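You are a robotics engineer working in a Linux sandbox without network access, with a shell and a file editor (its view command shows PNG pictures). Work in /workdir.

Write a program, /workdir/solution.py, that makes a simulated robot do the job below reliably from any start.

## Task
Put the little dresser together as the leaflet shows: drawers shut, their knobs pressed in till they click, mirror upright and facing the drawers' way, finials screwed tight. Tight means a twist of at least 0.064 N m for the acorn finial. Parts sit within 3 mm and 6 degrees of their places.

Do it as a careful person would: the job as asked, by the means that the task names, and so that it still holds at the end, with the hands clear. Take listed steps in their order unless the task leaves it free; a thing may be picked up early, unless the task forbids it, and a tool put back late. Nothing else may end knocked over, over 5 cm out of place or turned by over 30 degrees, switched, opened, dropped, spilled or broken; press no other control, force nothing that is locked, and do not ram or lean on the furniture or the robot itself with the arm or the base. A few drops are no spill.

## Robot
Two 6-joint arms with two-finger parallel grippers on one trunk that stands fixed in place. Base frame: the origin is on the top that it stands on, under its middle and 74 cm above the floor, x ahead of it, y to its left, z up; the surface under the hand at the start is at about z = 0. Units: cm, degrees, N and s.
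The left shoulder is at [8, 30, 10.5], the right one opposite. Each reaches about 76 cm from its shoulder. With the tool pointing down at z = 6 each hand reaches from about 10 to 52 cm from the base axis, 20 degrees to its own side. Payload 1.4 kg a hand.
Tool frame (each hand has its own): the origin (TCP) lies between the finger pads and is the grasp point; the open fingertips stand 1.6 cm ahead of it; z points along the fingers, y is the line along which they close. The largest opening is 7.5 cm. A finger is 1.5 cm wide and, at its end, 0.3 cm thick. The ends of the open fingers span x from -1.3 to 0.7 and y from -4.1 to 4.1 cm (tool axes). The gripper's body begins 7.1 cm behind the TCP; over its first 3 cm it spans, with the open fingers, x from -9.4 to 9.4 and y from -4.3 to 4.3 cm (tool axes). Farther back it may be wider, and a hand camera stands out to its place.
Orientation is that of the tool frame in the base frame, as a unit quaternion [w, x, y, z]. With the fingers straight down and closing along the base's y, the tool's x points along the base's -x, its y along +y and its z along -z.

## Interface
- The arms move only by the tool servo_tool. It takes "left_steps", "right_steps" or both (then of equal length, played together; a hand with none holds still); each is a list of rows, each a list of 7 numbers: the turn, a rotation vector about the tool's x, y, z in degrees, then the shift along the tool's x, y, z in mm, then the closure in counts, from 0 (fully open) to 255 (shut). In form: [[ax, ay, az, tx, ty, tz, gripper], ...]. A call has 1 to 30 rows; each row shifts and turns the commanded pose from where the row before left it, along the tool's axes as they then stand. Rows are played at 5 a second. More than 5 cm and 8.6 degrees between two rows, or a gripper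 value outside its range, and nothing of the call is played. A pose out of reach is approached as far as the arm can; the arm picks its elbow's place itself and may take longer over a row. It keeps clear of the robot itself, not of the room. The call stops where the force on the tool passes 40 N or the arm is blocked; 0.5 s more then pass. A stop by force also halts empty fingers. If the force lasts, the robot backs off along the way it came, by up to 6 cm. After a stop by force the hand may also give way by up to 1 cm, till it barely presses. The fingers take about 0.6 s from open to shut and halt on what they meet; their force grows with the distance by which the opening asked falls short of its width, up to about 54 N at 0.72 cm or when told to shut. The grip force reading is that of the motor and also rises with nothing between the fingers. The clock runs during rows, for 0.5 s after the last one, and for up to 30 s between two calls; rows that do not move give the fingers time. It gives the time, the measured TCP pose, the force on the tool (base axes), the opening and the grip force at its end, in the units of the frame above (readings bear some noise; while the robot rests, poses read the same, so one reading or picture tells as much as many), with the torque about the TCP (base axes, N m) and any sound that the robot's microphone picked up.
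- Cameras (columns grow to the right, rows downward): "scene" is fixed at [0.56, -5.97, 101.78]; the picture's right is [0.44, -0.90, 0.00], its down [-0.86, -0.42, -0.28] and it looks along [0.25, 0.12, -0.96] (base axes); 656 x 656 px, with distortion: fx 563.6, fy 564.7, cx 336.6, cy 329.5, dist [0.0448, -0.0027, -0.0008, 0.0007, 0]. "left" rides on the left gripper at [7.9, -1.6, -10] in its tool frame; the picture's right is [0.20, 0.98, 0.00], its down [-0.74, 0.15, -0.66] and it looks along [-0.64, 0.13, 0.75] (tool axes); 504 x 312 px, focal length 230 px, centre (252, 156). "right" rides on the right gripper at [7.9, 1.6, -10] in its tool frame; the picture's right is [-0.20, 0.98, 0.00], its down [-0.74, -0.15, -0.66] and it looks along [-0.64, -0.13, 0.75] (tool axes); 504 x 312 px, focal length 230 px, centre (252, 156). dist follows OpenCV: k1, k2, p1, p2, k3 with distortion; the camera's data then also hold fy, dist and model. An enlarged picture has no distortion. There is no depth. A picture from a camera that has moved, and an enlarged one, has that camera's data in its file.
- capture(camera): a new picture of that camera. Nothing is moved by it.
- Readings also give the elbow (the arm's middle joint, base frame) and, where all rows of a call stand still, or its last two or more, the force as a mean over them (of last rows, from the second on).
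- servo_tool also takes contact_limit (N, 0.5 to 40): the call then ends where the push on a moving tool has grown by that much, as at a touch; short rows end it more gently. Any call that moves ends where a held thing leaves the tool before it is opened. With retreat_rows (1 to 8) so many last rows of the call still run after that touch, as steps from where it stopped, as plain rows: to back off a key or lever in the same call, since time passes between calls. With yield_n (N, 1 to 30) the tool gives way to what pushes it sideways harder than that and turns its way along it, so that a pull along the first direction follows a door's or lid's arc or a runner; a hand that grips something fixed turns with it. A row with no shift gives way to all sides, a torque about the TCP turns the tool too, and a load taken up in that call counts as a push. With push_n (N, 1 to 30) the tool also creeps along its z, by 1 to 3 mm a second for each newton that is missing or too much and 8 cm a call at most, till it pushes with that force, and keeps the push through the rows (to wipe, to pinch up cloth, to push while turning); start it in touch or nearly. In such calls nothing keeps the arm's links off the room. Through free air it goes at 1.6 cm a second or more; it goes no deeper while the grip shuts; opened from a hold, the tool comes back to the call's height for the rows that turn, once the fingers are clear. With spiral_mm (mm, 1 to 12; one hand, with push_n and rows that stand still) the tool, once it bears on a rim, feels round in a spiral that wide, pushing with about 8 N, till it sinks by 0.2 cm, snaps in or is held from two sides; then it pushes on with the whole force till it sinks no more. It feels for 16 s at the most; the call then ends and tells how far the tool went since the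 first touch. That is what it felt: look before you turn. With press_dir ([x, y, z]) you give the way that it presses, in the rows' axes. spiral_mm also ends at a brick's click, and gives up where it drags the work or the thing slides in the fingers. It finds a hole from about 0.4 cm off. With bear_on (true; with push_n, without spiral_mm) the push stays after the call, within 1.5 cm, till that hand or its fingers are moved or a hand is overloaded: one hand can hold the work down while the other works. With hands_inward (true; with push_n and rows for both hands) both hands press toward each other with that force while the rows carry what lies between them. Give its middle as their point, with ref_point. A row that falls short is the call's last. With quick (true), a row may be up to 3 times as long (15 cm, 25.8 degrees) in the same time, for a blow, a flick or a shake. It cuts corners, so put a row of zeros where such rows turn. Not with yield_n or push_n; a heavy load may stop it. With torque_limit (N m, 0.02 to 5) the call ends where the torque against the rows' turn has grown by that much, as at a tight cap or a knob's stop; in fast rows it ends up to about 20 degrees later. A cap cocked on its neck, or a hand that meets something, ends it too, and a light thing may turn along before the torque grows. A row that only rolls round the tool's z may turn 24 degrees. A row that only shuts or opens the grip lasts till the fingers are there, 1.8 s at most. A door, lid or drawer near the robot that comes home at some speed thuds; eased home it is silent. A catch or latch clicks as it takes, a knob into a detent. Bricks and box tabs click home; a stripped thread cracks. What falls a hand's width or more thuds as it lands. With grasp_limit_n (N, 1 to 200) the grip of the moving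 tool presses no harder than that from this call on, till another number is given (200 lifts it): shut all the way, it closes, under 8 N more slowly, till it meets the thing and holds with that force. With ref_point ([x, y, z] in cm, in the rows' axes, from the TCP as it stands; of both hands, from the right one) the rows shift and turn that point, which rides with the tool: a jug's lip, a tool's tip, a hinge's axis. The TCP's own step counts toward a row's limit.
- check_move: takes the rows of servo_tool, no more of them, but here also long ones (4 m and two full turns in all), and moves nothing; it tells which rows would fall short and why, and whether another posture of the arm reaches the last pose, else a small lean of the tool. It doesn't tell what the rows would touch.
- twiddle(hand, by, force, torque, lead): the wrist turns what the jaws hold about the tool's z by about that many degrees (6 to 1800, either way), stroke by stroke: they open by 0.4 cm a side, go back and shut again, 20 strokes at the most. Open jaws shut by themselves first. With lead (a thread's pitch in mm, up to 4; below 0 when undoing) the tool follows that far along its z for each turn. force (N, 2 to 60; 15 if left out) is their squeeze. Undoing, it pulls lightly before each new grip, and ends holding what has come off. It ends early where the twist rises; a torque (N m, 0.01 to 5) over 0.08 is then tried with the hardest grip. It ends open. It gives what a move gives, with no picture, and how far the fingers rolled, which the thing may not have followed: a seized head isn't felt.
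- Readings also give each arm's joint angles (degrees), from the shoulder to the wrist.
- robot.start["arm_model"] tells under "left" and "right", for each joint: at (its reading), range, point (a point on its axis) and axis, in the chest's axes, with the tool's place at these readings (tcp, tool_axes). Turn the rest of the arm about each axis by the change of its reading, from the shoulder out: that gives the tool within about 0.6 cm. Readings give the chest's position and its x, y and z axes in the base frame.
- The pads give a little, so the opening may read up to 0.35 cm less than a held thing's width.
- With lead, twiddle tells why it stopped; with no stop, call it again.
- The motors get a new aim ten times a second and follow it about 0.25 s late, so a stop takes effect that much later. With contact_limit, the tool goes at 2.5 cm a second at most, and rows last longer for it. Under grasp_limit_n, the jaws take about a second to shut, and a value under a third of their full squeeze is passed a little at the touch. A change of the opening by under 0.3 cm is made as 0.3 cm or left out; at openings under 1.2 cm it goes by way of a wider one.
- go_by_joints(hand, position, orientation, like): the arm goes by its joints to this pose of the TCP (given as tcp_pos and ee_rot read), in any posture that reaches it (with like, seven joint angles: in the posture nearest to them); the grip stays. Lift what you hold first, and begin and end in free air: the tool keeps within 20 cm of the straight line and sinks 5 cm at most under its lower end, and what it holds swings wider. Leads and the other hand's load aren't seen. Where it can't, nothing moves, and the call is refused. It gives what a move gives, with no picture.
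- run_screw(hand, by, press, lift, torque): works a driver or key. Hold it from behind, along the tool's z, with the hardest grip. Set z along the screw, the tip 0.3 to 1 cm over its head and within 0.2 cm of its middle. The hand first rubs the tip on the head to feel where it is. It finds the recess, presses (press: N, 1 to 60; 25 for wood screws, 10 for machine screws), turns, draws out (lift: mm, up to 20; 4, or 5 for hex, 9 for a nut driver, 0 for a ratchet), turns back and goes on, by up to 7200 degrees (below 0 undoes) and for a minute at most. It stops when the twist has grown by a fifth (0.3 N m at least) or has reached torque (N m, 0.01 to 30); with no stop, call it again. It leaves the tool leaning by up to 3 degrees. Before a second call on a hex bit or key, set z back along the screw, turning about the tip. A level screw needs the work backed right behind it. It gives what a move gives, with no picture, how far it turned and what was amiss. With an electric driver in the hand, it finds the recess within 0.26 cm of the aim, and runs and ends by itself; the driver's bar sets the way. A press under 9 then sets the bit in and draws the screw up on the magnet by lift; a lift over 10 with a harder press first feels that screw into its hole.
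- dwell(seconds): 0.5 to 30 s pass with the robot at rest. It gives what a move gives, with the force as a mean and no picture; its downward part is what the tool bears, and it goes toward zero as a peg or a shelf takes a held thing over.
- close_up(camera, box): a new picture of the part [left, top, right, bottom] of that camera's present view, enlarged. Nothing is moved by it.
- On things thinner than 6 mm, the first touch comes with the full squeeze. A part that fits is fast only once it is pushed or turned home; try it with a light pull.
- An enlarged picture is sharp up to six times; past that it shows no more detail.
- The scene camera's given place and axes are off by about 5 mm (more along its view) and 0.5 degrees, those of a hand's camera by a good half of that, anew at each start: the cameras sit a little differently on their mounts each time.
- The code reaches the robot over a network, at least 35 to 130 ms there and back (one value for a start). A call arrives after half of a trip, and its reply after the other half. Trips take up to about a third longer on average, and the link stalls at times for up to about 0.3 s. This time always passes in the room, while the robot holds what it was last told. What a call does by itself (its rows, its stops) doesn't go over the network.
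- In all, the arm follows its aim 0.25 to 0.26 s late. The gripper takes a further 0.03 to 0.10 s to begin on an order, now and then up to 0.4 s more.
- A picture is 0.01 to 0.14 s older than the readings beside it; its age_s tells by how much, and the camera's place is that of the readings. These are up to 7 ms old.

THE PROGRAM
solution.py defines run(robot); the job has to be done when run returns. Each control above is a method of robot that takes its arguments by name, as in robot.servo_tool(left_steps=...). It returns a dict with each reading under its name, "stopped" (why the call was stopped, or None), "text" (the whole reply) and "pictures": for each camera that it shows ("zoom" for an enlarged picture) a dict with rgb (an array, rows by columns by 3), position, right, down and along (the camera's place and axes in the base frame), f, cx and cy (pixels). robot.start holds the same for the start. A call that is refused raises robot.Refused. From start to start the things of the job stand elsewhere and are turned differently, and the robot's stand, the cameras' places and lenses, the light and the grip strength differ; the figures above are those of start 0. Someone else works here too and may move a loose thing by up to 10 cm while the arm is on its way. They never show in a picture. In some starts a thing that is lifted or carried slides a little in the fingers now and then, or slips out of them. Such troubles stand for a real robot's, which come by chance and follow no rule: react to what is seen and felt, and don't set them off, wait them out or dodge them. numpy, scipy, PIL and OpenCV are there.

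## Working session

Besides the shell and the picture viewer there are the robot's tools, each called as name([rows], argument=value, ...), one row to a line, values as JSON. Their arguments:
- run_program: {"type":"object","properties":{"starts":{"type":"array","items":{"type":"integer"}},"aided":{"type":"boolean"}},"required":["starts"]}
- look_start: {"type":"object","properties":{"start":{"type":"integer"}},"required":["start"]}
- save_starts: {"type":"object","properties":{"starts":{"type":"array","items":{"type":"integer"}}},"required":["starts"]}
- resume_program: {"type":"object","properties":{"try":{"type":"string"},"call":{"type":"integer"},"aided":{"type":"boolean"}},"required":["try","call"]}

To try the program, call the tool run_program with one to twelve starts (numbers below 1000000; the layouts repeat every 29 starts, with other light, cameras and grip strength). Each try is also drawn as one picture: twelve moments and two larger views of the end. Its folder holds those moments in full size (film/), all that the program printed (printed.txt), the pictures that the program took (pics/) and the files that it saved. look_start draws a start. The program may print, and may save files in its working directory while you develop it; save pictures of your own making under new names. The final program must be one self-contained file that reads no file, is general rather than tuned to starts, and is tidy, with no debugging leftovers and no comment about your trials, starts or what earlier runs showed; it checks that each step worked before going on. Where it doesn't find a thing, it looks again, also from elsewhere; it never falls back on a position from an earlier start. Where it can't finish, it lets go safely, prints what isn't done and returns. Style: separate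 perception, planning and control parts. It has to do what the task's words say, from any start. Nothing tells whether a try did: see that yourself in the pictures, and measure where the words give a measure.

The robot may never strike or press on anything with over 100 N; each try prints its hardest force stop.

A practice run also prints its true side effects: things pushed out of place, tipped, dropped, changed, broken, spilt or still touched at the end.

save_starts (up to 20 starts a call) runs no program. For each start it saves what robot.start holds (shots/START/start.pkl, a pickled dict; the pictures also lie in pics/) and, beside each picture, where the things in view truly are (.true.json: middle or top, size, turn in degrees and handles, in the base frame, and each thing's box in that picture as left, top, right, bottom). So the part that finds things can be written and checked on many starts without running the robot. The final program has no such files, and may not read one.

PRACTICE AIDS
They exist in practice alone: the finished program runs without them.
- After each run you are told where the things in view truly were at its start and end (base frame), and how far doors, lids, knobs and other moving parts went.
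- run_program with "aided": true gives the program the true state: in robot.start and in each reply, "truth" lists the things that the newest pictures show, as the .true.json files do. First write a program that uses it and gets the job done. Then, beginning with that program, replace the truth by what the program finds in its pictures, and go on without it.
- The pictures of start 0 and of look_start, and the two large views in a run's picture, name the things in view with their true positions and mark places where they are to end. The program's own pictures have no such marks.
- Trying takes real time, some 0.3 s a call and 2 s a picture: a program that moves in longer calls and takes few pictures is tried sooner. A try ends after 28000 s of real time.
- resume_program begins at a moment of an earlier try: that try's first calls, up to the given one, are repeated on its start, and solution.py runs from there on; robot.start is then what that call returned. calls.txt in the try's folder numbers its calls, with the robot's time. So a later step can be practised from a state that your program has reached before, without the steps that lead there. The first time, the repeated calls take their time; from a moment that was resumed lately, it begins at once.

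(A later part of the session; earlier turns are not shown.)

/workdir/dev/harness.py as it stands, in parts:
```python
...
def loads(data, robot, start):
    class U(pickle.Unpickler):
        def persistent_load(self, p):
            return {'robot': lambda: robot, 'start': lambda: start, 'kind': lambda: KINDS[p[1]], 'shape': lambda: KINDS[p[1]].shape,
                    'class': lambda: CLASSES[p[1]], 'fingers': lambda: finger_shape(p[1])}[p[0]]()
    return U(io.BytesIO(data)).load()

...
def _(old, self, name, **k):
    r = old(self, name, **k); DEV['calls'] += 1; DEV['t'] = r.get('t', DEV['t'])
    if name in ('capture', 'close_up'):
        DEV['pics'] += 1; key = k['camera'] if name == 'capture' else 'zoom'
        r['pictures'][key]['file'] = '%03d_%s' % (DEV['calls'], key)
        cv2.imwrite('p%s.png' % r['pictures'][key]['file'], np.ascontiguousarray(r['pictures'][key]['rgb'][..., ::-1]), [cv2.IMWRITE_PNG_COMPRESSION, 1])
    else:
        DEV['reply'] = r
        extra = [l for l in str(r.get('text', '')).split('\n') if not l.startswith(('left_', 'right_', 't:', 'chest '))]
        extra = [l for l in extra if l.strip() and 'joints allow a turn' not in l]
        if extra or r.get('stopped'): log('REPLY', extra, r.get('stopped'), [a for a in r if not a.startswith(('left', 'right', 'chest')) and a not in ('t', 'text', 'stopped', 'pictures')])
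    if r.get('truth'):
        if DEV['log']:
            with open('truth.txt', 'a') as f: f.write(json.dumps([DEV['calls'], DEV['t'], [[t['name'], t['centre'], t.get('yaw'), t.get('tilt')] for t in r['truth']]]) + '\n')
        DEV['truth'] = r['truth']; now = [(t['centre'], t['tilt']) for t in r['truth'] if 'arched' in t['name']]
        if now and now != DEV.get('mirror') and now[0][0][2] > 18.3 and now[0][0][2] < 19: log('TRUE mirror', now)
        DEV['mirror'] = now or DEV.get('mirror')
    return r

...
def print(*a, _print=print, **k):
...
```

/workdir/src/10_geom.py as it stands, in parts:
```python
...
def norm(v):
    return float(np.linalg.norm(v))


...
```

run_program(starts=[14,12,0,5,8,19], aided=true)

```text
start 14: the program ran to its end; ended at 495 s after 317 calls; force stops 0; side effects: none; picture: runs/045_start14/film.png
truly, at the start (base frame, cm): little teal chest middle [26.4, 10.9, 4.9], turned -168.0 degrees; little drawer middle [22.9, 26.0, 2.8], turned -90.0 degrees; little drawer middle [36.4, 26.0, 2.8], turned -90.0 degrees; scalloped rail middle [27.5, -18.0, 2.4], turned -90.0 degrees; mirror post middle [20.5, -12.5, 8.4], turned -90.0 degrees; mirror post middle [20.5, -18.5, 8.4], turned 90.0 degrees; arched mirror middle [35.5, -18.0, 7.8], turned -90.0 degrees; brass drawer knob middle [22.3, 37.0, 2.4], turned -90.0 degrees; brass drawer knob middle [30.3, 37.0, 2.4], turned -90.0 degrees; acorn finial middle [11.7, -28.8, 1.2], turned 162.0 degrees; acorn finial middle [30.8, -7.2, 1.8], turned 72.0 degrees; yellow t-shirt middle [58.9, 20.6, 3.5], its own corners (two of the hem, then the upper outer ends) [[61.3, 14.6, 0.1], [56.6, 19.7, 0.1], [60.0, 31.2, 0.1], [62.8, 23.0, 0.1]], the middle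 of its top edge [61.0, 22.2, 7.7], 17% lying open; dresser leaflet middle [59.5, -13.1, 13.3], turned -89.0 degrees; dresser project board middle [30.0, 5.5, 1.4], turned -90.0 degrees
truly, at the end (base frame, cm): little teal chest middle [34.8, 5.4, 4.9], turned -91.0 degrees; little drawer middle [33.3, 0.2, 4.6], turned -91.0 degrees; little drawer middle [33.6, 10.7, 4.6], turned -91.0 degrees; scalloped rail middle [27.5, -18.0, 2.4], turned -90.0 degrees; mirror post middle [20.5, -12.5, 8.4], turned -90.0 degrees; mirror post middle [20.5, -18.5, 8.4], turned 90.0 degrees; arched mirror middle [35.5, -18.0, 7.8], turned -90.0 degrees; brass drawer knob middle [30.1, 37.1, 2.4], turned -90.0 degrees; brass drawer knob middle [27.3, 0.4, 4.6], turned -91.0 degrees; acorn finial middle [11.7, -28.8, 1.2], turned 162.0 degrees; acorn finial middle [17.4, -27.3, 1.8], turned -180.0 degrees; yellow t-shirt middle [58.9, 20.6, 3.5], its own corners (two of the hem, then the upper outer ends) [[61.3, 14.6, 0.1], [56.6, 19.7, 0.1], [60.0, 31.2, 0.1], [62.8, 23.0, 0.1]], the middle of its top edge [61.0, 22.2, 7.7], 17% lying open; dresser project board middle [30.0, 5.5, 1.4], turned -90.0 degrees; dresser leaflet middle [59.5, -13.1, 13.3], turned -89.0 degrees
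[284] knob 2: the knob cannot be brought into reach
[292] knob 2: the knob cannot be brought into reach
[300] knob 2: the knob cannot be brought into reach
[308] knob 2: the knob cannot be brought into reach
[316] knob 2: the knob cannot be brought into reach
[316 493s] FAILED knob 2 Trouble('knob 2 failed')
[316 493s] end pics 147 cpu 61 wall 925

start 12: the program ran to its end; ended at 430 s after 288 calls; force stops 0; side effects: none; picture: runs/045_start12/film.png
truly, at the start (base frame, cm): little teal chest middle [26.4, 3.4, 4.9], turned 88.0 degrees; little drawer middle [23.3, 22.8, 2.8], turned -91.0 degrees; little drawer middle [36.8, 22.5, 2.8], turned -91.0 degrees; scalloped rail middle [27.0, -21.3, 2.4], turned -91.0 degrees; mirror post middle [20.1, -15.7, 8.4], turned -91.0 degrees; mirror post middle [20.0, -21.7, 8.4], turned 89.0 degrees; arched mirror middle [35.0, -21.5, 7.8], turned -91.0 degrees; brass drawer knob middle [22.9, 33.8, 2.4], turned -91.0 degrees; brass drawer knob middle [30.9, 33.7, 2.4], turned -91.0 degrees; acorn finial middle [14.3, -27.8, 1.7], turned -151.0 degrees; acorn finial middle [23.5, -24.2, 1.8], turned -158.0 degrees; yellow t-shirt middle [58.9, 20.6, 3.5], its own corners (two of the hem, then the upper outer ends) [[61.3, 14.6, 0.1], [56.6, 19.7, 0.1], [60.0, 31.2, 0.1], [62.8, 23.0, 0.1]], the middle of its top edge [61.0, 22.2, 7.7], 17% lying open; dresser leaflet middle [58.6, -12.2, 13.3], turned -89.0 degrees; dresser project board middle [30.0, 2.1, 1.4], turned -91.0 degrees
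truly, at the end (base frame, cm): little teal chest middle [34.7, 2.3, 4.9], turned -90.0 degrees; little drawer middle [33.4, -3.0, 4.6], turned -90.0 degrees; little drawer middle [33.4, 7.6, 4.6], turned -90.0 degrees; scalloped rail middle [27.1, -21.3, 2.4], turned -91.0 degrees; mirror post middle [20.2, -15.7, 8.4], turned -91.0 degrees; mirror post middle [20.1, -21.7, 8.4], turned 89.0 degrees; arched mirror middle [35.1, -21.5, 7.8], turned -91.0 degrees; brass drawer knob middle [30.7, 33.7, 2.4], turned -91.0 degrees; brass drawer knob middle [27.4, -3.0, 4.6], turned -90.0 degrees; acorn finial middle [14.3, -27.8, 1.7], turned -152.0 degrees; acorn finial middle [23.5, -24.2, 1.8], turned -158.0 degrees; dresser project board middle [30.0, 2.1, 1.4], turned -91.0 degrees; dresser leaflet middle [58.6, -12.2, 13.3], turned -89.0 degrees; yellow t-shirt middle [58.9, 20.6, 3.5], its own corners (two of the hem, then the upper outer ends) [[61.3, 14.6, 0.1], [56.6, 19.7, 0.1], [60.0, 31.2, 0.1], [62.8, 23.0, 0.1]], the middle of its top edge [61.0, 22.2, 7.7], 17% lying open
[256] knob 2: the knob cannot be brought into reach
[264] knob 2: the knob cannot be brought into reach
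[272] knob 2: the knob cannot be brought into reach
[280] knob 2: the knob cannot be brought into reach
[288] knob 2: the knob cannot be brought into reach
[288 428s] FAILED knob 2 Trouble('knob 2 failed')
[288 428s] end pics 138 cpu 64 wall 840

start 0: the program ran to its end; ended at 454 s after 337 calls; force stops 0; side effects: none; picture: runs/045_start0/film.png
truly, at the start (base frame, cm): little teal chest middle [26.8, 3.8, 4.9], turned -90.0 degrees; little drawer middle [21.5, 24.2, 2.8], turned -90.0 degrees; little drawer middle [35.0, 24.3, 2.8], turned -90.0 degrees; scalloped rail middle [26.4, -19.7, 2.4], turned -90.0 degrees; mirror post middle [19.3, -14.3, 8.4], turned -90.0 degrees; mirror post middle [19.4, -20.3, 8.4], turned 90.0 degrees; arched mirror middle [34.4, -19.7, 7.8], turned -90.0 degrees; brass drawer knob middle [20.7, 35.3, 2.4], turned -90.0 degrees; brass drawer knob middle [28.7, 35.3, 2.4], turned -90.0 degrees; acorn finial middle [16.5, -26.1, 1.8], turned 158.0 degrees; acorn finial middle [29.7, -29.8, 1.8], turned 124.0 degrees; yellow t-shirt middle [58.9, 20.6, 3.5], its own corners (two of the hem, then the upper outer ends) [[61.3, 14.6, 0.1], [56.6, 19.7, 0.1], [60.0, 31.2, 0.1], [62.8, 23.0, 0.1]], the middle of its top edge [61.0, 22.2, 7.7], 17% lying open; dresser leaflet middle [58.4, -11.0, 13.3], turned -90.0 degrees; dresser project board middle [28.7, 3.8, 1.4], turned -90.0 degrees
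truly, at the end (base frame, cm): little teal chest middle [35.1, 3.9, 4.9], turned -90.0 degrees; little drawer middle [33.7, -1.4, 4.6], turned -90.0 degrees; little drawer middle [33.8, 9.1, 4.6], turned -90.0 degrees; scalloped rail middle [26.4, -19.7, 2.4], turned -90.0 degrees; mirror post middle [19.4, -14.3, 8.4], turned -90.0 degrees; mirror post middle [19.4, -20.3, 8.4], turned 90.0 degrees; arched mirror middle [34.4, -19.7, 7.8], turned -90.0 degrees; brass drawer knob middle [28.6, 35.3, 2.4], turned -89.0 degrees; brass drawer knob middle [27.7, -1.4, 4.6], turned -90.0 degrees; acorn finial middle [16.6, -26.1, 1.8], turned 158.0 degrees; acorn finial middle [29.7, -29.8, 1.8], turned 124.0 degrees; dresser project board middle [28.7, 3.8, 1.4], turned -90.0 degrees; dresser leaflet middle [58.4, -11.0, 13.3], turned -90.0 degrees; yellow t-shirt middle [58.9, 20.6, 3.5], its own corners (two of the hem, then the upper outer ends) [[61.3, 14.6, 0.1], [56.6, 19.7, 0.1], [60.0, 31.2, 0.1], [62.8, 23.0, 0.1]], the middle of its top edge [61.0, 22.2, 7.7], 17% lying open
[138] drawer 2: a move was cut short: the arm would meet the other arm
[278] knob 2: the knob cannot be brought into reach
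[286] knob 2: the knob cannot be brought into reach
[294] knob 2: the knob cannot be brought into reach
[302] knob 2: the knob cannot be brought into reach
[336] knob 2: the knob cannot be brought into reach
[336 454s] FAILED knob 2 Trouble('knob 2 failed')
[336 454s] end pics 154 cpu 47 wall 891

start 5: the program ran to its end; ended at 434 s after 299 calls; force stops 0; side effects: none; picture: runs/045_start5/film.png
truly, at the start (base frame, cm): little teal chest middle [31.2, 1.8, 4.9], turned -84.0 degrees; little drawer middle [28.0, 20.3, 2.8], turned -92.0 degrees; little drawer middle [41.5, 19.9, 2.8], turned -92.0 degrees; scalloped rail middle [31.3, -23.7, 2.4], turned -92.0 degrees; mirror post middle [24.4, -18.1, 8.4], turned -92.0 degrees; mirror post middle [23.4, -23.6, 8.3], turned 88.0 degrees; arched mirror middle [39.3, -24.0, 7.8], turned -92.0 degrees; brass drawer knob middle [27.8, 31.4, 2.4], turned -92.0 degrees; brass drawer knob middle [35.7, 31.2, 2.4], turned -92.0 degrees; acorn finial middle [17.8, -29.3, 1.3], turned -119.0 degrees; acorn finial middle [30.7, -37.2, 1.3], turned -106.0 degrees; yellow t-shirt middle [63.9, 15.6, 3.5], its own corners (two of the hem, then the upper outer ends) [[66.3, 9.6, 0.1], [61.6, 14.7, 0.1], [65.0, 26.2, 0.1], [67.8, 18.0, 0.1]], the middle of its top edge [66.0, 17.2, 7.7], 17% lying open; dresser project board middle [34.5, -0.4, 1.4], turned -92.0 degrees; dresser leaflet middle [63.0, -14.7, 13.3], turned -89.0 degrees; armchair leaflet middle [49.5, -26.6, -21.2], turned 0.0 degrees
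truly, at the end (base frame, cm): little teal chest middle [34.9, 3.2, 4.9], turned -112.0 degrees; little drawer middle [30.6, -0.7, 4.6], turned -113.0 degrees; little drawer middle [35.6, 8.7, 4.6], turned -112.0 degrees; scalloped rail middle [31.3, -23.7, 2.4], turned -92.0 degrees; mirror post middle [24.5, -18.0, 8.4], turned -92.0 degrees; mirror post middle [23.5, -23.4, 8.3], turned 88.0 degrees; arched mirror middle [39.3, -24.0, 7.8], turned -92.0 degrees; brass drawer knob middle [27.8, 31.4, 2.4], turned -92.0 degrees; brass drawer knob middle [35.9, 31.1, 2.4], turned -93.0 degrees; acorn finial middle [17.8, -29.3, 1.3], turned -112.0 degrees; acorn finial middle [30.7, -37.2, 1.3], turned -106.0 degrees; dresser project board middle [34.5, -0.3, 1.4], turned -92.0 degrees; dresser leaflet middle [63.0, -14.7, 13.3], turned -89.0 degrees; yellow t-shirt middle [63.9, 15.6, 3.5], its own corners (two of the hem, then the upper outer ends) [[66.3, 9.6, 0.1], [61.6, 14.7, 0.1], [65.0, 26.2, 0.1], [67.8, 18.0, 0.1]], the middle of its top edge [66.0, 17.2, 7.7], 17% lying open
[32] drawer 1: the drawer has been moved
[186] knob 1: the fingers missed the knob
[252] knob 1: the knob did not click
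[280] knob 1: the knob cannot be brought into reach
[291] knob 1: the knob cannot be brought into reach
[299] knob 1: the knob cannot be brought into reach
[299 432s] FAILED knob 1 Trouble('knob 1 failed')
[299 432s] end pics 138 cpu 51 wall 965

start 8: the program ran to its end; ended at 558 s after 369 calls; force stops 0; side effects: none; picture: runs/045_start8/film.png
truly, at the start (base frame, cm): little teal chest middle [26.1, 4.6, 4.9], turned 178.0 degrees; little drawer middle [22.9, 26.0, 2.8], turned -90.0 degrees; little drawer middle [36.4, 26.0, 2.8], turned -90.0 degrees; scalloped rail middle [27.5, -18.0, 2.4], turned -90.0 degrees; mirror post middle [20.5, -12.5, 8.4], turned -90.0 degrees; mirror post middle [20.5, -18.5, 8.4], turned 90.0 degrees; arched mirror middle [35.5, -18.0, 7.8], turned -90.0 degrees; brass drawer knob middle [22.3, 37.0, 2.4], turned -90.0 degrees; brass drawer knob middle [30.3, 37.0, 2.4], turned -90.0 degrees; acorn finial middle [11.9, -18.6, 1.2], turned -174.0 degrees; acorn finial middle [27.2, -30.8, 1.7], turned -103.0 degrees; yellow t-shirt middle [58.9, 20.6, 3.5], its own corners (two of the hem, then the upper outer ends) [[61.3, 14.6, 0.1], [56.6, 19.7, 0.1], [60.0, 31.2, 0.1], [62.8, 23.0, 0.1]], the middle of its top edge [61.0, 22.2, 7.7], 17% lying open; dresser leaflet middle [57.6, -11.8, 13.3], turned -88.0 degrees; dresser project board middle [30.0, 5.5, 1.4], turned -90.0 degrees
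truly, at the end (base frame, cm): little teal chest middle [34.2, 5.6, 4.9], turned -92.0 degrees; little drawer middle [32.6, 0.4, 4.6], turned -92.0 degrees; little drawer middle [33.0, 11.0, 4.6], turned -92.0 degrees; scalloped rail middle [27.5, -18.0, 2.4], turned -90.0 degrees; mirror post middle [20.5, -12.5, 8.4], turned -90.0 degrees; arched mirror middle [35.5, -18.0, 7.8], turned -90.0 degrees; brass drawer knob middle [30.1, 37.0, 2.4], turned -92.0 degrees; brass drawer knob middle [26.6, 0.6, 4.6], turned -92.0 degrees; acorn finial middle [8.5, -12.3, 1.2], turned 64.0 degrees; acorn finial middle [27.4, -30.9, 1.7], turned -89.0 degrees; dresser project board middle [30.0, 5.5, 1.4], turned -90.0 degrees; dresser leaflet middle [57.6, -11.8, 13.3], turned -88.0 degrees; yellow t-shirt middle [58.9, 20.6, 3.5], its own corners (two of the hem, then the upper outer ends) [[61.3, 14.6, 0.1], [56.6, 19.7, 0.1], [60.0, 31.2, 0.1], [62.8, 23.0, 0.1]], the middle of its top edge [61.0, 22.2, 7.7], 17% lying open
[73] chest: the finial has been moved
[337] knob 2: the knob cannot be brought into reach
[345] knob 2: the knob cannot be brought into reach
[353] knob 2: the knob cannot be brought into reach
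[361] knob 2: the knob cannot be brought into reach
[369] knob 2: the knob cannot be brought into reach
[369 557s] FAILED knob 2 Trouble('knob 2 failed')
[369 557s] end pics 171 cpu 77 wall 1013

start 19: the program ran to its end; ended at 513 s after 356 calls; force stops 0; side effects: none; picture: runs/045_start19/film.png
truly, at the start (base frame, cm): little teal chest middle [34.2, -0.5, 4.9], turned 173.0 degrees; little drawer middle [27.5, 19.5, 2.8], turned -93.0 degrees; little drawer middle [41.0, 18.9, 2.8], turned -93.0 degrees; scalloped rail middle [30.0, -24.7, 2.4], turned -93.0 degrees; mirror post middle [23.3, -18.8, 8.4], turned -93.0 degrees; mirror post middle [23.0, -24.8, 8.4], turned 87.0 degrees; arched mirror middle [38.0, -25.0, 7.8], turned -93.0 degrees; brass drawer knob middle [35.4, 30.2, 2.4], turned -93.0 degrees; acorn finial middle [19.4, -31.0, 1.8], turned -37.0 degrees; acorn finial middle [31.6, -15.5, 1.8], turned 123.0 degrees; dresser leaflet middle [63.0, -19.0, 13.3], turned -90.0 degrees; top rail middle [24.8, -26.5, -8.5], turned -90.0 degrees; yellow t-shirt middle [63.9, 15.6, 3.5], its own corners (two of the hem, then the upper outer ends) [[66.3, 9.6, 0.1], [61.6, 14.7, 0.1], [65.0, 26.2, 0.1], [67.8, 18.0, 0.1]], the middle of its top edge [66.0, 17.2, 7.7], 17% lying open; dresser project board middle [33.6, -1.3, 1.4], turned -93.0 degrees; spindle middle [24.8, -31.3, -16.7], turned 90.0 degrees; split spindle middle [24.8, -28.1, -16.7], turned 90.0 degrees
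truly, at the end (base frame, cm): little teal chest middle [37.0, -1.2, 4.9], turned -94.0 degrees; little drawer middle [35.3, -6.4, 4.6], turned -94.0 degrees; little drawer middle [35.9, 4.1, 4.6], turned -94.0 degrees; scalloped rail middle [30.0, -24.7, 2.4], turned -93.0 degrees; mirror post middle [23.3, -18.8, 8.4], turned -93.0 degrees; mirror post middle [23.0, -24.8, 8.4], turned 87.0 degrees; arched mirror middle [38.0, -25.0, 7.8], turned -93.0 degrees; brass drawer knob middle [35.4, 30.2, 2.4], turned -93.0 degrees; brass drawer knob middle [29.3, -6.0, 4.6], turned -94.0 degrees; acorn finial middle [19.4, -31.0, 1.8], turned -37.0 degrees; acorn finial middle [25.0, -33.9, 1.8], turned 174.0 degrees; dresser project board middle [33.6, -1.3, 1.4], turned -93.0 degrees; dresser leaflet middle [63.0, -19.0, 13.3], turned -90.0 degrees; top rail middle [24.8, -26.5, -8.5], turned -90.0 degrees; yellow t-shirt middle [63.9, 15.6, 3.5], its own corners (two of the hem, then the upper outer ends) [[66.3, 9.6, 0.1], [61.6, 14.7, 0.1], [65.0, 26.2, 0.1], [67.8, 18.0, 0.1]], the middle of its top edge [66.0, 17.2, 7.7], 17% lying open; cracked spindle middle [24.8, -21.7, -16.7], turned 90.0 degrees
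[108] drawer 1: something holds the left arm back
[324] knob 2: the knob cannot be brought into reach
[332] knob 2: the knob cannot be brought into reach
[340] knob 2: the knob cannot be brought into reach
[348] knob 2: the knob cannot be brought into reach
[356] knob 2: the knob cannot be brought into reach
[356 512s] FAILED knob 2 Trouble('knob 2 failed')
[356 512s] end pics 157 cpu 76 wall 1048
```

```bash
cd /workdir; grep -n "knob" runs/045_start14/log.txt | cut -c1-200 | head -70
```

```text
192:[208 356s] == knob 1
193:[208 356s] take knob left z [ 0.71  0.   -0.71] x [-0.71 -0.   -0.71] depth 1.42 score 7.58
199:[217 366s]   measure 2 knob ev 0.76/252 mv 0.14/1.0 hands 0.05/0.2 0.00/0.0 cpu 0.1
201:[219 370s]   measure 1 knob ev 0.78/169 mv 0.02/0.1 hands 0.08/0.1 0.00/0.0 cpu 0.1
212:[234 400s]   measure 4 knob ev 0.79/648 mv 0.15/0.6 drawer ev 0.89/328 mv 0.05/0.4 chest ev 0.81/476 mv 0.05/0.1 hands 0.24/0.6 0.12/0.3 cpu 0.9
213:[234 400s]  check knob in -1.82 tip -1.82 aside [ 0.03  0.   -0.05] turn [0.3 0.5 0.5]
215:[237 403s]   measure 2 knob ev 0.79/473 mv 0.18/0.7 drawer ev 0.98/192 mv 0.03/0.0 chest ev 0.88/182 mv 0.02/0.0 hands 0.16/0.3 0.02/0.0 cpu 0.4
216:[237 403s]  check knob in -0.47 tip -0.47 aside [ 0.09  0.   -0.01] turn [ 0.6 -0.3 -0.2]
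220:[242 413s]   measure 2 knob ev 0.83/383 mv 0.08/0.2 drawer ev 0.94/198 mv 0.14/0.4 chest ev 0.92/183 mv 0.08/0.0 hands 0.06/0.1 0.01/0.0 cpu 0.4
221:[242 413s]  check knob in 0.60 tip 0.60 aside [ 0.    0.   -0.04] turn [-0.6 -1.  -0.2]
222:[245 416s]   measure 2 knob ev 0.85/353 mv 0.27/0.6 drawer ev 0.96/185 mv 0.07/0.1 chest ev 0.90/185 mv 0.06/0.0 hands 0.24/0.4 0.08/0.2 cpu 0.4
223:[245 416s]  check knob in 0.78 tip 0.78 aside [ 0.    0.   -0.04] turn [ 0.1 -0.9  0.1]
225:[248 420s]   measure 2 knob ev 0.89/208 mv 0.14/1.2 drawer ev 0.95/173 mv 0.06/0.0 chest ev 0.94/175 mv 0.06/0.0 hands 0.11/0.3 0.02/0.0 cpu 0.4
226:[248 420s]  check knob in 0.97 tip 0.97 aside [-0.02 -0.   -0.07] turn [-0.2 -1.1  0. ]
229:[254 426s]   measure 2 knob ev 0.78/477 mv 0.25/1.2 drawer ev 0.59/303 mv 0.24/0.6 chest ev 0.94/130 mv 0.19/0.2 hands 0.09/0.1 0.09/0.1 cpu 0.6
230:[254 426s]  check knob in 0.89 tip 0.89 aside [ 0. -0. -0.] turn [-0.  -0.5  0. ]
232:[256 430s] == knob 2
233:[256 430s] take knob left z [-0. -0. -1.] x [-1. -0.  0.] depth 1.42 score 14.75
241:[267 452s]   measure 2 knob ev 0.65/306 mv 0.08/1.0 hands 0.04/0.1 0.00/0.0 cpu 0.1
243:[269 455s]   measure 1 knob ev 0.65/223 mv 0.01/0.4 hands 0.07/0.2 0.00/0.0 cpu 0.1
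249:[276 465s]   measure 2 knob ev 0.76/426 mv 0.16/0.7 hands 0.15/0.1 0.00/0.0 cpu 0.1
255:[283 477s]   measure 1 knob ev 0.77/86 mv 0.12/0.4 hands 0.21/0.5 0.00/0.0 cpu 0.1
256:[284 477s]  orient knob 0.67 [29.85 37.08  1.72] [ 1.  0. -0.] was [1.   0.01 0.01]
257:[284 477s]   measure 2 knob ev 0.70/287 mv 0.12/0.7 hands 0.10/0.3 0.00/0.0 cpu 0.1
258:[284 477s] TROUBLE knob 2: the knob cannot be brought into reach < put_knob fetch pick_up nudge
261:[291 480s]   measure 1 knob ev 0.72/77 mv 0.06/1.1 hands 0.00/0.0 0.00/0.0 cpu 0.0
262:[292 480s]  orient knob 0.68 [29.72 37.12  1.69] [1.   0.01 0.01] was [1.   0.02 0.01]
263:[292 480s]   measure 2 knob ev 0.71/298 mv 0.12/0.4 hands 0.02/0.0 0.00/0.0 cpu 0.1
264:[292 480s] TROUBLE knob 2: the knob cannot be brought into reach < put_knob fetch pick_up nudge
267:[299 484s]   measure 1 knob ev 0.72/78 mv 0.02/0.7 hands 0.00/0.0 0.00/0.0 cpu 0.0
268:[300 484s]  orient knob 0.68 [29.74 37.1   1.68] [ 1.  0. -0.] was [ 1.    0.01 -0.  ]
269:[300 484s]   measure 2 knob ev 0.71/293 mv 0.09/0.2 hands 0.01/0.0 0.00/0.0 cpu 0.1
270:[300 484s] TROUBLE knob 2: the knob cannot be brought into reach < put_knob fetch pick_up nudge
273:[307 488s]   measure 1 knob ev 0.70/81 mv 0.03/1.6 hands 0.00/0.0 0.00/0.0 cpu 0.0
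274:[308 488s]  orient knob 0.69 [29.75 37.1   1.69] [1. 0. 0.] was [1.   0.01 0.03]
275:[308 488s]   measure 2 knob ev 0.70/287 mv 0.08/0.1 hands 0.00/0.0 0.00/0.0 cpu 0.1
276:[308 488s] TROUBLE knob 2: the knob cannot be brought into reach < put_knob fetch pick_up nudge
279:[315 493s]   measure 1 knob ev 0.68/78 mv 0.02/0.6 hands 0.00/0.0 0.00/0.0 cpu 0.0
280:[316 493s]  orient knob 0.68 [29.76 37.1   1.69] [1.   0.   0.01] was [1.   0.01 0.  ]
281:[316 493s]   measure 2 knob ev 0.70/292 mv 0.09/0.1 hands 0.00/0.0 0.00/0.0 cpu 0.1
282:[316 493s] TROUBLE knob 2: the knob cannot be brought into reach < put_knob fetch pick_up nudge
283:[316 493s] FAILED knob 2 Trouble('knob 2 failed')
290:<run_path>.Trouble: knob 2 failed
```

```bash
cd /workdir; cat > dev/tr.py <<'E'
import sys,json,numpy as np
# tr.py RUN [name] : low-lying places that things took
for run in sys.argv[1].split(','):
    seen={}; out=[]
    for l in open(f'/workdir/runs/{run}/truth.txt'):
        c,t,T=json.loads(l)
        for n,p,yaw,tilt in T:
            k=n.split()[-1]
            if k not in 'chest drawer knob rail post mirror finial' or 'top rail' in n or (len(sys.argv)>2 and k not in sys.argv[2]): continue
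            if p[2]>{'chest':9,'drawer':3.5,'knob':2.7,'rail':2.7,'post':8.6,'mirror':8.1,'finial':2.5}[k] and 'all' not in sys.argv: continue
            S=seen.setdefault(k,[])
            if not any(np.linalg.norm(np.array(p)-q)<0.6 and (abs((yaw-y+180)%360-180)<4 or k=='finial') for q,y in S):
                S.append((np.array(p),yaw)); out.append(f'{c}:{k}{p}{yaw:.0f}/{tilt}'.replace(' ',''))
    print(run,' '.join(out[0 if 'first' in sys.argv or len(sys.argv)>2 else 10:]))
E
python3 dev/tr.py 045_start14,045_start12,045_start0,045_start5,045_start8,045_start19; grep -h "TROUBLE\|REPLY\|AIM" runs/045_start*/log.txt | grep -v "into reach" | cut -c1-220
```

```text
045_start14 1:finial[30.8,-7.2,1.8]72/90 40:finial[17.5,-27.4,2.3]179/90 56:chest[34.5,5.7,5.0]-94/1
045_start12 1:finial[23.5,-24.2,1.8]-158/90 38:chest[29.9,4.2,4.9]2/0 39:chest[31.9,3.3,4.9]-66/0 55:chest[34.7,2.2,4.9]-90/0
045_start0 1:finial[29.7,-29.8,1.8]124/90 18:chest[34.7,3.9,5.0]-90/1
045_start5 1:finial[30.7,-37.2,1.3]-106/97 20:chest[34.8,-0.1,5.0]-92/1 26:drawer[30.2,22.5,2.8]-91/88 183:knob[34.6,31.2,2.4]-87/89 263:chest[34.9,3.2,4.9]-112/0 267:knob[35.6,31.0,2.6]-88/87
045_start8 1:finial[27.2,-30.8,1.7]-103/58 2:finial[8.5,-12.3,1.2]60/89 32:chest[33.1,4.5,4.9]-114/0 91:chest[34.2,5.6,4.9]-92/0
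045_start19 5:knob[27.4,30.6,2.4]-93/90 39:finial[25.1,-34.3,2.3]168/89 43:finial[25.0,-33.9,1.8]169/89 60:chest[36.3,-1.1,4.9]-108/0 61:chest[36.9,-1.3,4.9]-94/0
[138 208s] REPLY ['left hand out of reach, approached as far as the arm can: row 7 (row 7: the arm would meet the other arm; short by 0.3 cm and 0.0 degrees)'] None ['truth']
[138 208s]   AIM ANEW left [ 1.21  0.66 -0.67  0.    0.03 -1.48] -> [ 0.5   0.02  0.    0.    0.   -0.77]
[138 208s] TROUBLE drawer 2: a move was cut short: the arm would meet the other arm < put_drawer glide follow play
[240 356s] REPLY ['heard: snap'] None ['heard', 'truth']
[217 364s] REPLY ['heard: snap'] None ['heard', 'truth']
[246 420s] REPLY ['heard: snap'] None ['heard', 'truth']
[258 435s] REPLY ['left hand out of reach, approached as far as the arm can: row 10 (row 10: the arm would meet the other arm; short by 2.9 cm and 5.0 degrees)'] None ['truth']
[258 435s]   AIM ANEW left [ 30.66  -4.95  -1.78 -10.43   3.4  -21.82] -> [-0.14  0.   -0.47  0.   -0.44 -0.2 ]
[108 199s]   AIM ANEW left [-2.92 -4.05  4.83 -4.91  7.98  0.66] -> [0. 0. 0. 0. 0. 0.]
[108 199s] TROUBLE drawer 1: something holds the left arm back < put_drawer leave let_go glide follow
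[285 450s] REPLY ['heard: snap'] None ['heard', 'truth']
[32 50s] TROUBLE drawer 1: the drawer has been moved < put_drawer fetch pick_up take
[186 279s] TROUBLE knob 1: the fingers missed the knob < put_knob fetch pick_up take
[249 364s] REPLY ['stops so far: 1', 'stopped in row 9 (left hand): the arm was blocked (hand on something outside); the commanded pose is now the measured one'] stopped in row 9 (left hand): the arm was blocked (hand on
[250 365s] REPLY ['stops so far: 1'] None ['stops so far', 'truth']
[250 365s]   AIM ANEW left [ 4.7   0.    0.   -7.42 12.64 -0.47] -> [0. 0. 0. 0. 0. 0.]
[251 366s] REPLY ['stops so far: 1'] None ['stops so far', 'truth']
[251 366s]   AIM ANEW right [0.95 6.25 5.54 5.15 0.33 0.  ] -> [0. 0. 0. 0. 0. 0.]
[252 366s] REPLY ['stops so far: 1'] None ['stops so far', 'truth']
[252 366s] TROUBLE knob 1: the knob did not click < put_knob click_in
[253 368s] REPLY ['stops so far: 1'] None ['stops so far', 'truth']
[254 369s] REPLY ['stops so far: 1'] None ['stops so far', 'truth']
[255 370s] REPLY ['stops so far: 1'] None ['stops so far', 'truth']
[256 372s] REPLY ['stops so far: 1'] None ['stops so far', 'truth']
[257 372s] REPLY ['stops so far: 1'] None ['stops so far', 'truth']
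[258 374s] REPLY ['stops so far: 1'] None ['stops so far', 'truth']
[263 383s] REPLY ['stops so far: 1'] None ['stops so far', 'truth']
[264 389s] REPLY ['stops so far: 1'] None ['stops so far', 'truth']
[267 391s] REPLY ['stops so far: 1'] None ['stops so far', 'truth']
[268 392s] REPLY ['stops so far: 1'] None ['stops so far', 'truth']
[269 394s] REPLY ['stops so far: 1'] None ['stops so far', 'truth']
[270 395s] REPLY ['stops so far: 1'] None ['stops so far', 'truth']
[271 397s] REPLY ['stops so far: 1'] None ['stops so far', 'truth']
[272 398s] REPLY ['stops so far: 1'] None ['stops so far', 'truth']
[273 399s] REPLY ['stops so far: 1'] None ['stops so far', 'truth']
[274 401s] REPLY ['stops so far: 1'] None ['stops so far', 'truth']
[275 407s] REPLY ['stops so far: 1'] None ['stops so far', 'truth']
[278 413s] REPLY ['stops so far: 1'] None ['stops so far', 'truth']
[281 415s] REPLY ['stops so far: 1'] None ['stops so far', 'truth']
[282 416s] REPLY ['stops so far: 1'] None ['stops so far', 'truth']
[287 422s] REPLY ['stops so far: 1'] None ['stops so far', 'truth']
[289 429s] REPLY ['stops so far: 1'] None ['stops so far', 'truth']
[292 431s] REPLY ['stops so far: 1'] None ['stops so far', 'truth']
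[293 432s] REPLY ['stops so far: 1'] None ['stops so far', 'truth']
[4 25s] REPLY ["right hand out of reach, approached as far as the arm can: row 9 (row 9: the arm would meet the robot's body; short by 0.5 cm and 1.0 degrees)"] None ['truth']
[5 26s]   AIM ANEW right [-1.18 -1.4   1.24 -1.66  0.    1.37] -> [-0.15 -0.27  0.   -0.01  0.    0.  ]
[6 27s] REPLY ["right hand out of reach, approached as far as the arm can: row 1 (row 1: the arm would meet the robot's body; short by 0.5 cm and 1.0 degrees)"] None ['truth']
[7 28s]   AIM ANEW right [-1.09 -1.32  1.14 -1.27 -0.26  1.08] -> [-0.05 -0.27  0.   -0.01  0.    0.  ]
[73 183s] TROUBLE chest: the finial has been moved < set_chest take
[272 468s] REPLY ['heard: snap'] None ['heard', 'truth']
```

```bash
cd /workdir; cat dev/lg.sh; sed -i "s/if l.strip() and 'joints allow a turn' not in l\]/if l.strip() and 'joints allow a turn' not in l and 'stops so far' not in l]/" dev/harness.py; dev/lg.sh 045_start5 170 268 'stops so' 190
```

```text
#!/bin/bash
# lg.sh RUN FROMCALL TOCALL [grep -v pattern]
awk -v a=$2 -v b=$3 '/^\[/{n=substr($1,2)+0; if(n>=a&&n<=b)print}' /workdir/runs/$1/log.txt | grep -v "${4:-zzzz}" | sed 's/  */ /g; s/\[ /[/g; s/ \]/]/g' | cut -c1-${5:-190}
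[170 254s] gap left 3.4 None -> 3.4 0.0
[172 266s] travel left to [30.83 31.48 5.96] q [7. -40. 68. -78. -6. -5.] left [-0.27 1.29 -0.22 -0.23 0.24 0.11] cpu 0.8
[176 266s] measure 4 hands 0.08/0.3 0.08/0.1 cpu 0.2
[176 266s] review che 0.85/425 kno 0.61/131 kno 0.58/236 rai 0.85/141 pos 0.68/282 pos 0.72/145 mir 0.77/524 fin 0.79/79 fin 0.86/40 [] cpu 0.8
[178 266s] measure 2 knob ev 0.76/232 mv 0.15/1.7 hands 0.03/0.1 0.00/0.0 cpu 0.1
[179 270s] glide left want [0.05 8.51 -1.08 -5.51 -1.08 -1.4] left [0.26 -1.56 -0.03 -0.32 -0.31 -0.04] err [0.29 0.06 0.77]
[180 270s] measure 1 knob ev 0.67/129 mv 0.04/0.1 hands 0.02/0.1 0.00/0.0 cpu 0.1
[181 273s] glide left want [-0.59 5.24 0.11 -7.35 0.39 0.52] left [-0.18 -1.13 0.49 0.36 -0.17 0.13] err [-0.24 -0.17 0.1]
[182 274s] glide left want [-0.18 -1.13 0.49 0.36 -0.17 0.13] left [0.43 0.27 0.54 0.35 0.15 -0.2] err [-0.45 0.23 -0.58]
[183 275s] gap left 0 54 -> 0.0 44.0
[185 278s] gap left 3.4 None -> 3.4 0.0
[186 279s] glide left want [0. -2.68 -3.71 6.38 -0. -0.] left [0.09 0.97 -0.43 0.48 0.02 -0.01] err [-0.02 0.05 -0.29]
[186 279s] TROUBLE knob 1: the fingers missed the knob < put_knob fetch pick_up take
[192 281s] measure 4 hands 0.04/0.1 0.02/0.0 cpu 0.2
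[192 281s] review che 0.85/391 kno 0.46/131 kno 0.52/218 rai 0.85/139 pos 0.70/293 pos 0.71/147 mir 0.76/524 fin 0.80/80 fin 0.87/39 [] cpu 0.8
[192 281s] take knob left z [0.75 -0.04 -0.66] x [-0.66 0.03 -0.75] depth 1.42 score 7.53
[193 284s] gap left 3.4 None -> 3.4 0.1
[194 285s] travel left to [31.25 31.47 6.01] q [8. -38. 67. -77. -8. -7.] left [0.25 0.29 0.29 -0.14 -0.05 -0.13] cpu 0.0
[198 285s] measure 4 hands 0.02/0.0 0.03/0.1 cpu 0.2
[198 285s] review che 0.84/443 kno 0.55/118 kno 0.57/257 rai 0.85/138 pos 0.69/281 pos 0.73/144 mir 0.77/522 fin 0.77/70 fin 0.87/39 [] cpu 0.8
[200 285s] measure 2 knob ev 0.56/203 mv 0.50/1.0 hands 0.05/0.2 0.00/0.0 cpu 0.1
[201 289s] glide left want [-0.22 3.12 2.86 -6.72 0.39 0.46] left [0.02 -0.81 -0.07 -0.4 -0.36 0.14] err [0.26 -0.08 0.49]
[202 289s] measure 1 knob ev 0.68/103 mv 0.04/1.7 hands 0.05/0.1 0.00/0.0 cpu 0.1
[203 291s] glide left want [-1.23 7.07 -1.63 -5.08 0.78 0.83] left [-0.52 -0.11 0.06 -0.26 0.27 0.26] err [0.08 -0.18 0.07]
[204 292s] glide left want [-0.52 -0.11 0.06 -0.26 0.27 0.26] left [0.34 0.21 0.05 -0.05 -0.35 -0.18] err [-0.04 0.07 -0.11]
[205 294s] gap left 0 54 -> 1.84 58.1
[206 296s] glide left want [-0. -2.15 -2.75 4.91 0. 0.] left [-0.09 0.23 -0.4 0.37 0.12 -0.01] err [0.05 -0. 0.07]
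[207 298s] glide left want [-0.09 -1.59 -3.68 5.48 0.12 -0.01] left [-0.06 0.26 -0.09 0.04 0.02 -0.11] err [0.01 -0.01 -0.06]
[208 307s] travel right to [27.5 -30.12 19.33] q [0. -28. 22. -24. 0. 0.] left [0.13 0.04 -0.03 -0.02 0.37 0.46] cpu 0.0
[209 313s] travel left to [22.45 -4.69 6.03] q [-79. 16. 19. -50. 48. 69.] left [0.03 0.61 -0.27 0.29 1.18 -0.34] cpu 4.8
[210 318s] travel right to [32.74 -5.44 11.7] q [39. 24. -13. -18. 13. 17.] left [-0.28 0.12 0.02 -0.13 0.4 0.16] cpu 0.0
[211 318s] measure 1 chest ev 0.81/239 mv 0.04/0.1 hands 0.00/0.0 0.13/0.3 cpu 0.1
[212 320s] glide right want [-0.25 0.16 4.37 -4.6 0.69 0.32] left [-0.03 -0.2 0.69 -0.34 0.75 0.33] err [-0.23 0.04 -0.15]
[213 323s] press right [-0. -0. -22.] () moved [-0.04 -0.02 -0.01] turned [-0.4 -0.9 -0.2]
[217 323s] measure 4 knob ev 0.76/314 mv 0.86/2.1 drawer ev 0.92/464 mv 0.06/0.2 chest ev 0.71/527 mv 0.04/0.1 hands 0.37/0.4 0.19/0.2 cpu 0.8
[217 323s] check knob in -2.75 tip -2.75 aside [0.3 -0. -0.24] turn [0.6 2.9 -0.9]
[218 326s] glide left want [2.56 0.66 0.45 -4.1 2.3 -4.22] left [0.2 -0.18 0.31 -0.48 1.13 0.26] err [0.38 0.14 0.19]
[219 327s] glide left want [0.2 -0.18 0.31 -0.48 1.13 0.26] left [0.09 -0.08 -0.1 0.33 -0.16 0.16] err [0.01 0.06 0.04]
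[221 327s] measure 2 knob ev 0.60/384 mv 0.18/0.8 drawer ev 0.98/274 mv 0.06/0.0 chest ev 0.79/181 mv 0.04/0.1 hands 0.15/0.2 0.01/0.0 cpu 0.4
[221 327s] check knob in -0.49 tip -0.49 aside [0.14 -0. -0.17] turn [-0.1 0.6 0.1]
[222 329s] glide left want [0.08 -0.59 0.76 -0.91 0.4 -0.59] left [0.08 -0.63 0.6 -0.56 0.1 0.1] err [0.05 0.09 0.16]
[223 330s] glide left want [0.08 -0.63 0.6 -0.56 0.1 0.1] left [0.08 -0.52 -0.22 0.28 -0.01 0.] err [0.06 -0.04 0.41]
[224 332s] glide left want [0.08 -0.52 -0.22 0.28 -0.01 0.] left [0.08 -0.62 0.18 -0.12 -0.11 -0.] err [0.02 0.01 0.29]
[226 332s] measure 2 knob ev 0.60/376 mv 0.03/0.5 drawer ev 0.98/274 mv 0.01/0.0 chest ev 0.81/170 mv 0.01/0.0 hands 0.02/0.0 0.00/0.0 cpu 0.4
[226 332s] check knob in -0.37 tip -0.37 aside [-0.05 -0. -0.29] turn [-0.4 -0.2 0.5]
[227 334s] glide left want [0.21 -0.8 0.32 -0.5 -0.54 -0.7] left [0.22 -0.05 -0.46 0.38 -0.48 0.11] err [0.05 -0.1 0.15]
[228 335s] glide left want [0.22 -0.05 -0.46 0.38 -0.48 0.11] left [-0.21 -0.05 0.04 -0.01 -0.38 -0.08] err [-0.21 -0.09 -0.05]
[229 336s] glide left want [-0.21 -0.05 0.04 -0.01 -0.38 -0.08] left [0.08 -0.05 0.05 -0.31 -0.16 -0.28] err [0.03 -0.06 0.01]
[231 336s] measure 2 knob ev 0.71/363 mv 0.22/3.0 drawer ev 0.95/277 mv 0.05/0.1 chest ev 0.80/175 mv 0.04/0.0 hands 0.18/0.2 0.04/0.0 cpu 0.5
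[231 336s] check knob in -0.34 tip -0.34 aside [-0.21 -0. 0.14] turn [-1. -3. 0.2]
[232 340s] glide left want [2.03 -0.11 -1.01 -0.22 -3.85 -2.68] left [0.15 -0.07 0.37 -0.01 -0.12 0.01] err [0.02 0.22 -0.16]
[233 344s] press left [2. -0.1 -0.] (0.1, 14) moved [0.02 0.13 -0.15] turned [-0. 0.4 -0.3]
[234 347s] press left [2. -0.1 -0.] (0.25, 14) moved [0.33 0.06 -0.01] turned [-0.6 0.2 0.2]
[236 347s] measure 2 knob ev 0.75/306 mv 0.10/1.3 drawer ev 0.95/278 mv 0.11/0.4 chest ev 0.83/160 mv 0.01/0.0 hands 0.05/0.1 0.01/0.0 cpu 0.4
[236 347s] check knob in 0.41 tip 0.41 aside [0.02 -0. -0.07] turn [-0.1 -1.4 -0.5]
[239 351s] measure 2 knob ev 0.76/303 mv 0.10/0.9 drawer ev 0.94/252 mv 0.02/0.0 chest ev 0.80/181 mv 0.01/0.1 hands 0.10/0.2 0.20/0.4 cpu 0.4
[239 351s] check knob in 0.66 tip 0.66 aside [0.01 0. -0.03] turn [0.3 -0.6 -0.4]
[242 354s] measure 2 knob ev 0.77/301 mv 0.07/1.0 drawer ev 0.95/261 mv 0.04/0.0 chest ev 0.81/167 mv 0.05/0.0 hands 0.06/0.1 0.05/0.1 cpu 0.4
[242 354s] check knob in 0.68 tip 0.68 aside [-0.01 -0. -0.] turn [0.1 -0.6 -0.2]
[245 357s] measure 2 knob ev 0.78/293 mv 0.10/0.4 drawer ev 0.94/259 mv 0.08/0.2 chest ev 0.80/170 mv 0.09/0.2 hands 0.09/0.2 0.09/0.2 cpu 0.5
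[245 357s] check knob in 0.70 tip 0.70 aside [-0.02 -0. 0.] turn [0.1 -0.2 -0.1]
[248 361s] measure 2 knob ev 0.78/292 mv 0.07/0.2 drawer ev 0.93/250 mv 0.02/0.0 chest ev 0.80/184 mv 0.01/0.1 hands 0.07/0.1 0.08/0.2 cpu 0.4
[248 361s] check knob in 0.70 tip 0.70 aside [-0.02 -0. 0.01] turn [0. -0.2 -0.2]
[250 365s] AIM ANEW left [4.7 0. 0. -7.42 12.64 -0.47] -> [0. 0. 0. 0. 0. 0.]
[251 366s] AIM ANEW right [0.95 6.25 5.54 5.15 0.33 0.] -> [0. 0. 0. 0. 0. 0.]
[252 366s] TROUBLE knob 1: the knob did not click < put_knob click_in
[255 370s] glide left want [-1.85 -0.51 0.44 1.62 0.65 2.33] left [-0.38 -0.25 0.08 0.61 0.04 0.21] err [-0.29 0.11 0.06]
[258 374s] glide right want [0. 0.1 -4.68 4.58 -0. -0.] left [0.03 -0.44 0.67 -0.39 0.04 0.01] err [-0.11 -0.05 -0.02]
[262 374s] measure 4 hands 0.11/0.2 0.09/0.1 cpu 0.2
[262 374s] review che 0.74/514 kno 0.72/119 rai 0.77/153 pos 0.71/247 pos 0.73/129 mir 0.70/887 fin 0.83/42 fin 0.88/39 [] cpu 0.9
[264 389s] travel left to [34.37 31.49 6.24] q [5. -26. 60. -80. -6. -6.] left [-0.12 0.65 0.4 -0.83 -0.33 0.18] cpu 0.8
[266 389s] measure 2 knob ev 0.82/294 mv 0.11/0.7 hands 0.13/0.4 0.00/0.0 cpu 0.1
[267 391s] glide left want [0.57 3.01 4.26 -7.17 -1.32 -0.74] left [0.12 -0.65 0.05 0.16 0.01 -0.13] err [-0.01 0.07 0.23]
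[268 392s] glide left want [0.12 -0.65 0.05 0.16 0.01 -0.13] left [-0.11 0.25 -0.04 0.15 0.03 0.17] err [-0.06 -0.06 -0.13]
```

```bash
cd /workdir; for r in runs/02[3-6]* runs/045*; do [ -f $r/log.txt ] && grep -q "== knob" $r/log.txt && { echo $r; awk '/== knob/{on=1} /== rail/{on=0} on' $r/log.txt | grep -E "check knob|snap|travel left.*-[6-9][0-9]\. |AIM" | sed -E 's/.*check knob in ([-0-9.]+) .*/\1/; s/.*snap.*/SNAP/; s/.*travel left.*q (\[[^]]*\]).*/\1/; s/.*AIM.*/AIM/' | tr -s ' ' | tr '\n' ' '; echo; }; done; grep -n "^2[34][0-9]\b" runs/045_start5/calls.txt | cut -c1-260 | tail -22
```

```text
runs/023_start0

runs/023_start17

runs/023_start5
[ 7. -40. 68. -78. -6. -5.] 
runs/024_start0

runs/024_start17

runs/024_start5
[ 7. -40. 68. -78. -6. -5.] AIM [-78. 17. 18. -50. 47. 69.] -1.32 -0.84 -0.73 -0.73 0.28 0.25 0.56 1.16 2.57 AIM AIM 
runs/025_start5
[ 7. -40. 68. -78. -6. -5.] [-79. 16. 18. -49. 49. 69.] -2.14 -0.55 0.59 0.76 0.82 SNAP 0.90 0.90 0.90 0.92 AIM AIM 
runs/026_start5
[ 7. -40. 68. -78. -6. -5.] [-79. 16. 18. -50. 48. 69.] -2.07 -0.45 0.77 0.82 SNAP 0.89 0.90 [ 7. -40. 68. -78. -6. -5.] [-74. -6. 43. -57. 47. 63.] -2.47 -0.40 -0.02 -0.22 -0.35 -0.35 -0.03 -0.29 0.52 0.78 0.82 SNAP 0.87 0.87 
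runs/045_start0
[ 28. -52. 67. -62. -21. -19.] [ 28. -52. 67. -62. -21. -19.] [-78. 9. 27. -51. 48. 70.] -1.38 -0.51 0.70 0.78 SNAP 0.87 0.88 
runs/045_start12
[ 13. -38. 61. -67. -10. -10.] [-75. 15. 18. -48. 43. 68.] -2.28 -0.55 0.49 0.78 SNAP 0.89 0.88 
runs/045_start14
[ 27. -39. 61. -64. -19. -20.] [-74. 7. 28. -51. 42. 67.] -1.82 -0.47 0.60 0.78 SNAP 0.97 0.89 AIM 
runs/045_start19
[ 3. -49. 70. -71. -4. -4.] [-78. 18. 16. -51. 48. 67.] -2.11 -0.57 -0.42 -0.25 0.58 0.80 SNAP 0.86 0.91 
runs/045_start5
[ 7. -40. 68. -78. -6. -5.] [ 8. -38. 67. -77. -8. -7.] [-79. 16. 19. -50. 48. 69.] -2.75 -0.49 -0.37 -0.34 0.41 0.66 0.68 0.70 0.70 AIM AIM [ 5. -26. 60. -80. -6. -6.] [-23. -3. 39. -60. 35. -79.] [-65. -1. 14. -34. 22. 44.] 
runs/045_start8
[ 25. -43. 66. -69. -19. -17.] [ 25. -43. 66. -69. -19. -17.] [-77. 7. 29. -54. 48. 68.] -1.86 -0.58 -0.33 -0.32 0.54 0.79 0.82 SNAP 0.88 0.88 
230:230 336.1 s close_up
231:231 336.2 s close_up
232:232 339.9 s servo_tool
233:233 343.6 s servo_tool
234:234 347.2 s servo_tool
235:235 347.3 s close_up
236:236 347.5 s close_up
237:237 350.6 s servo_tool
238:238 350.7 s close_up
239:239 350.9 s close_up
240:240 353.9 s servo_tool
241:241 354.1 s close_up
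242:242 354.2 s close_up
243:243 357.3 s servo_tool
244:244 357.5 s close_up
245:245 357.6 s close_up
246:246 360.7 s servo_tool
247:247 360.8 s close_up
248:248 361.0 s close_up
249:249 363.8 s servo_tool
```

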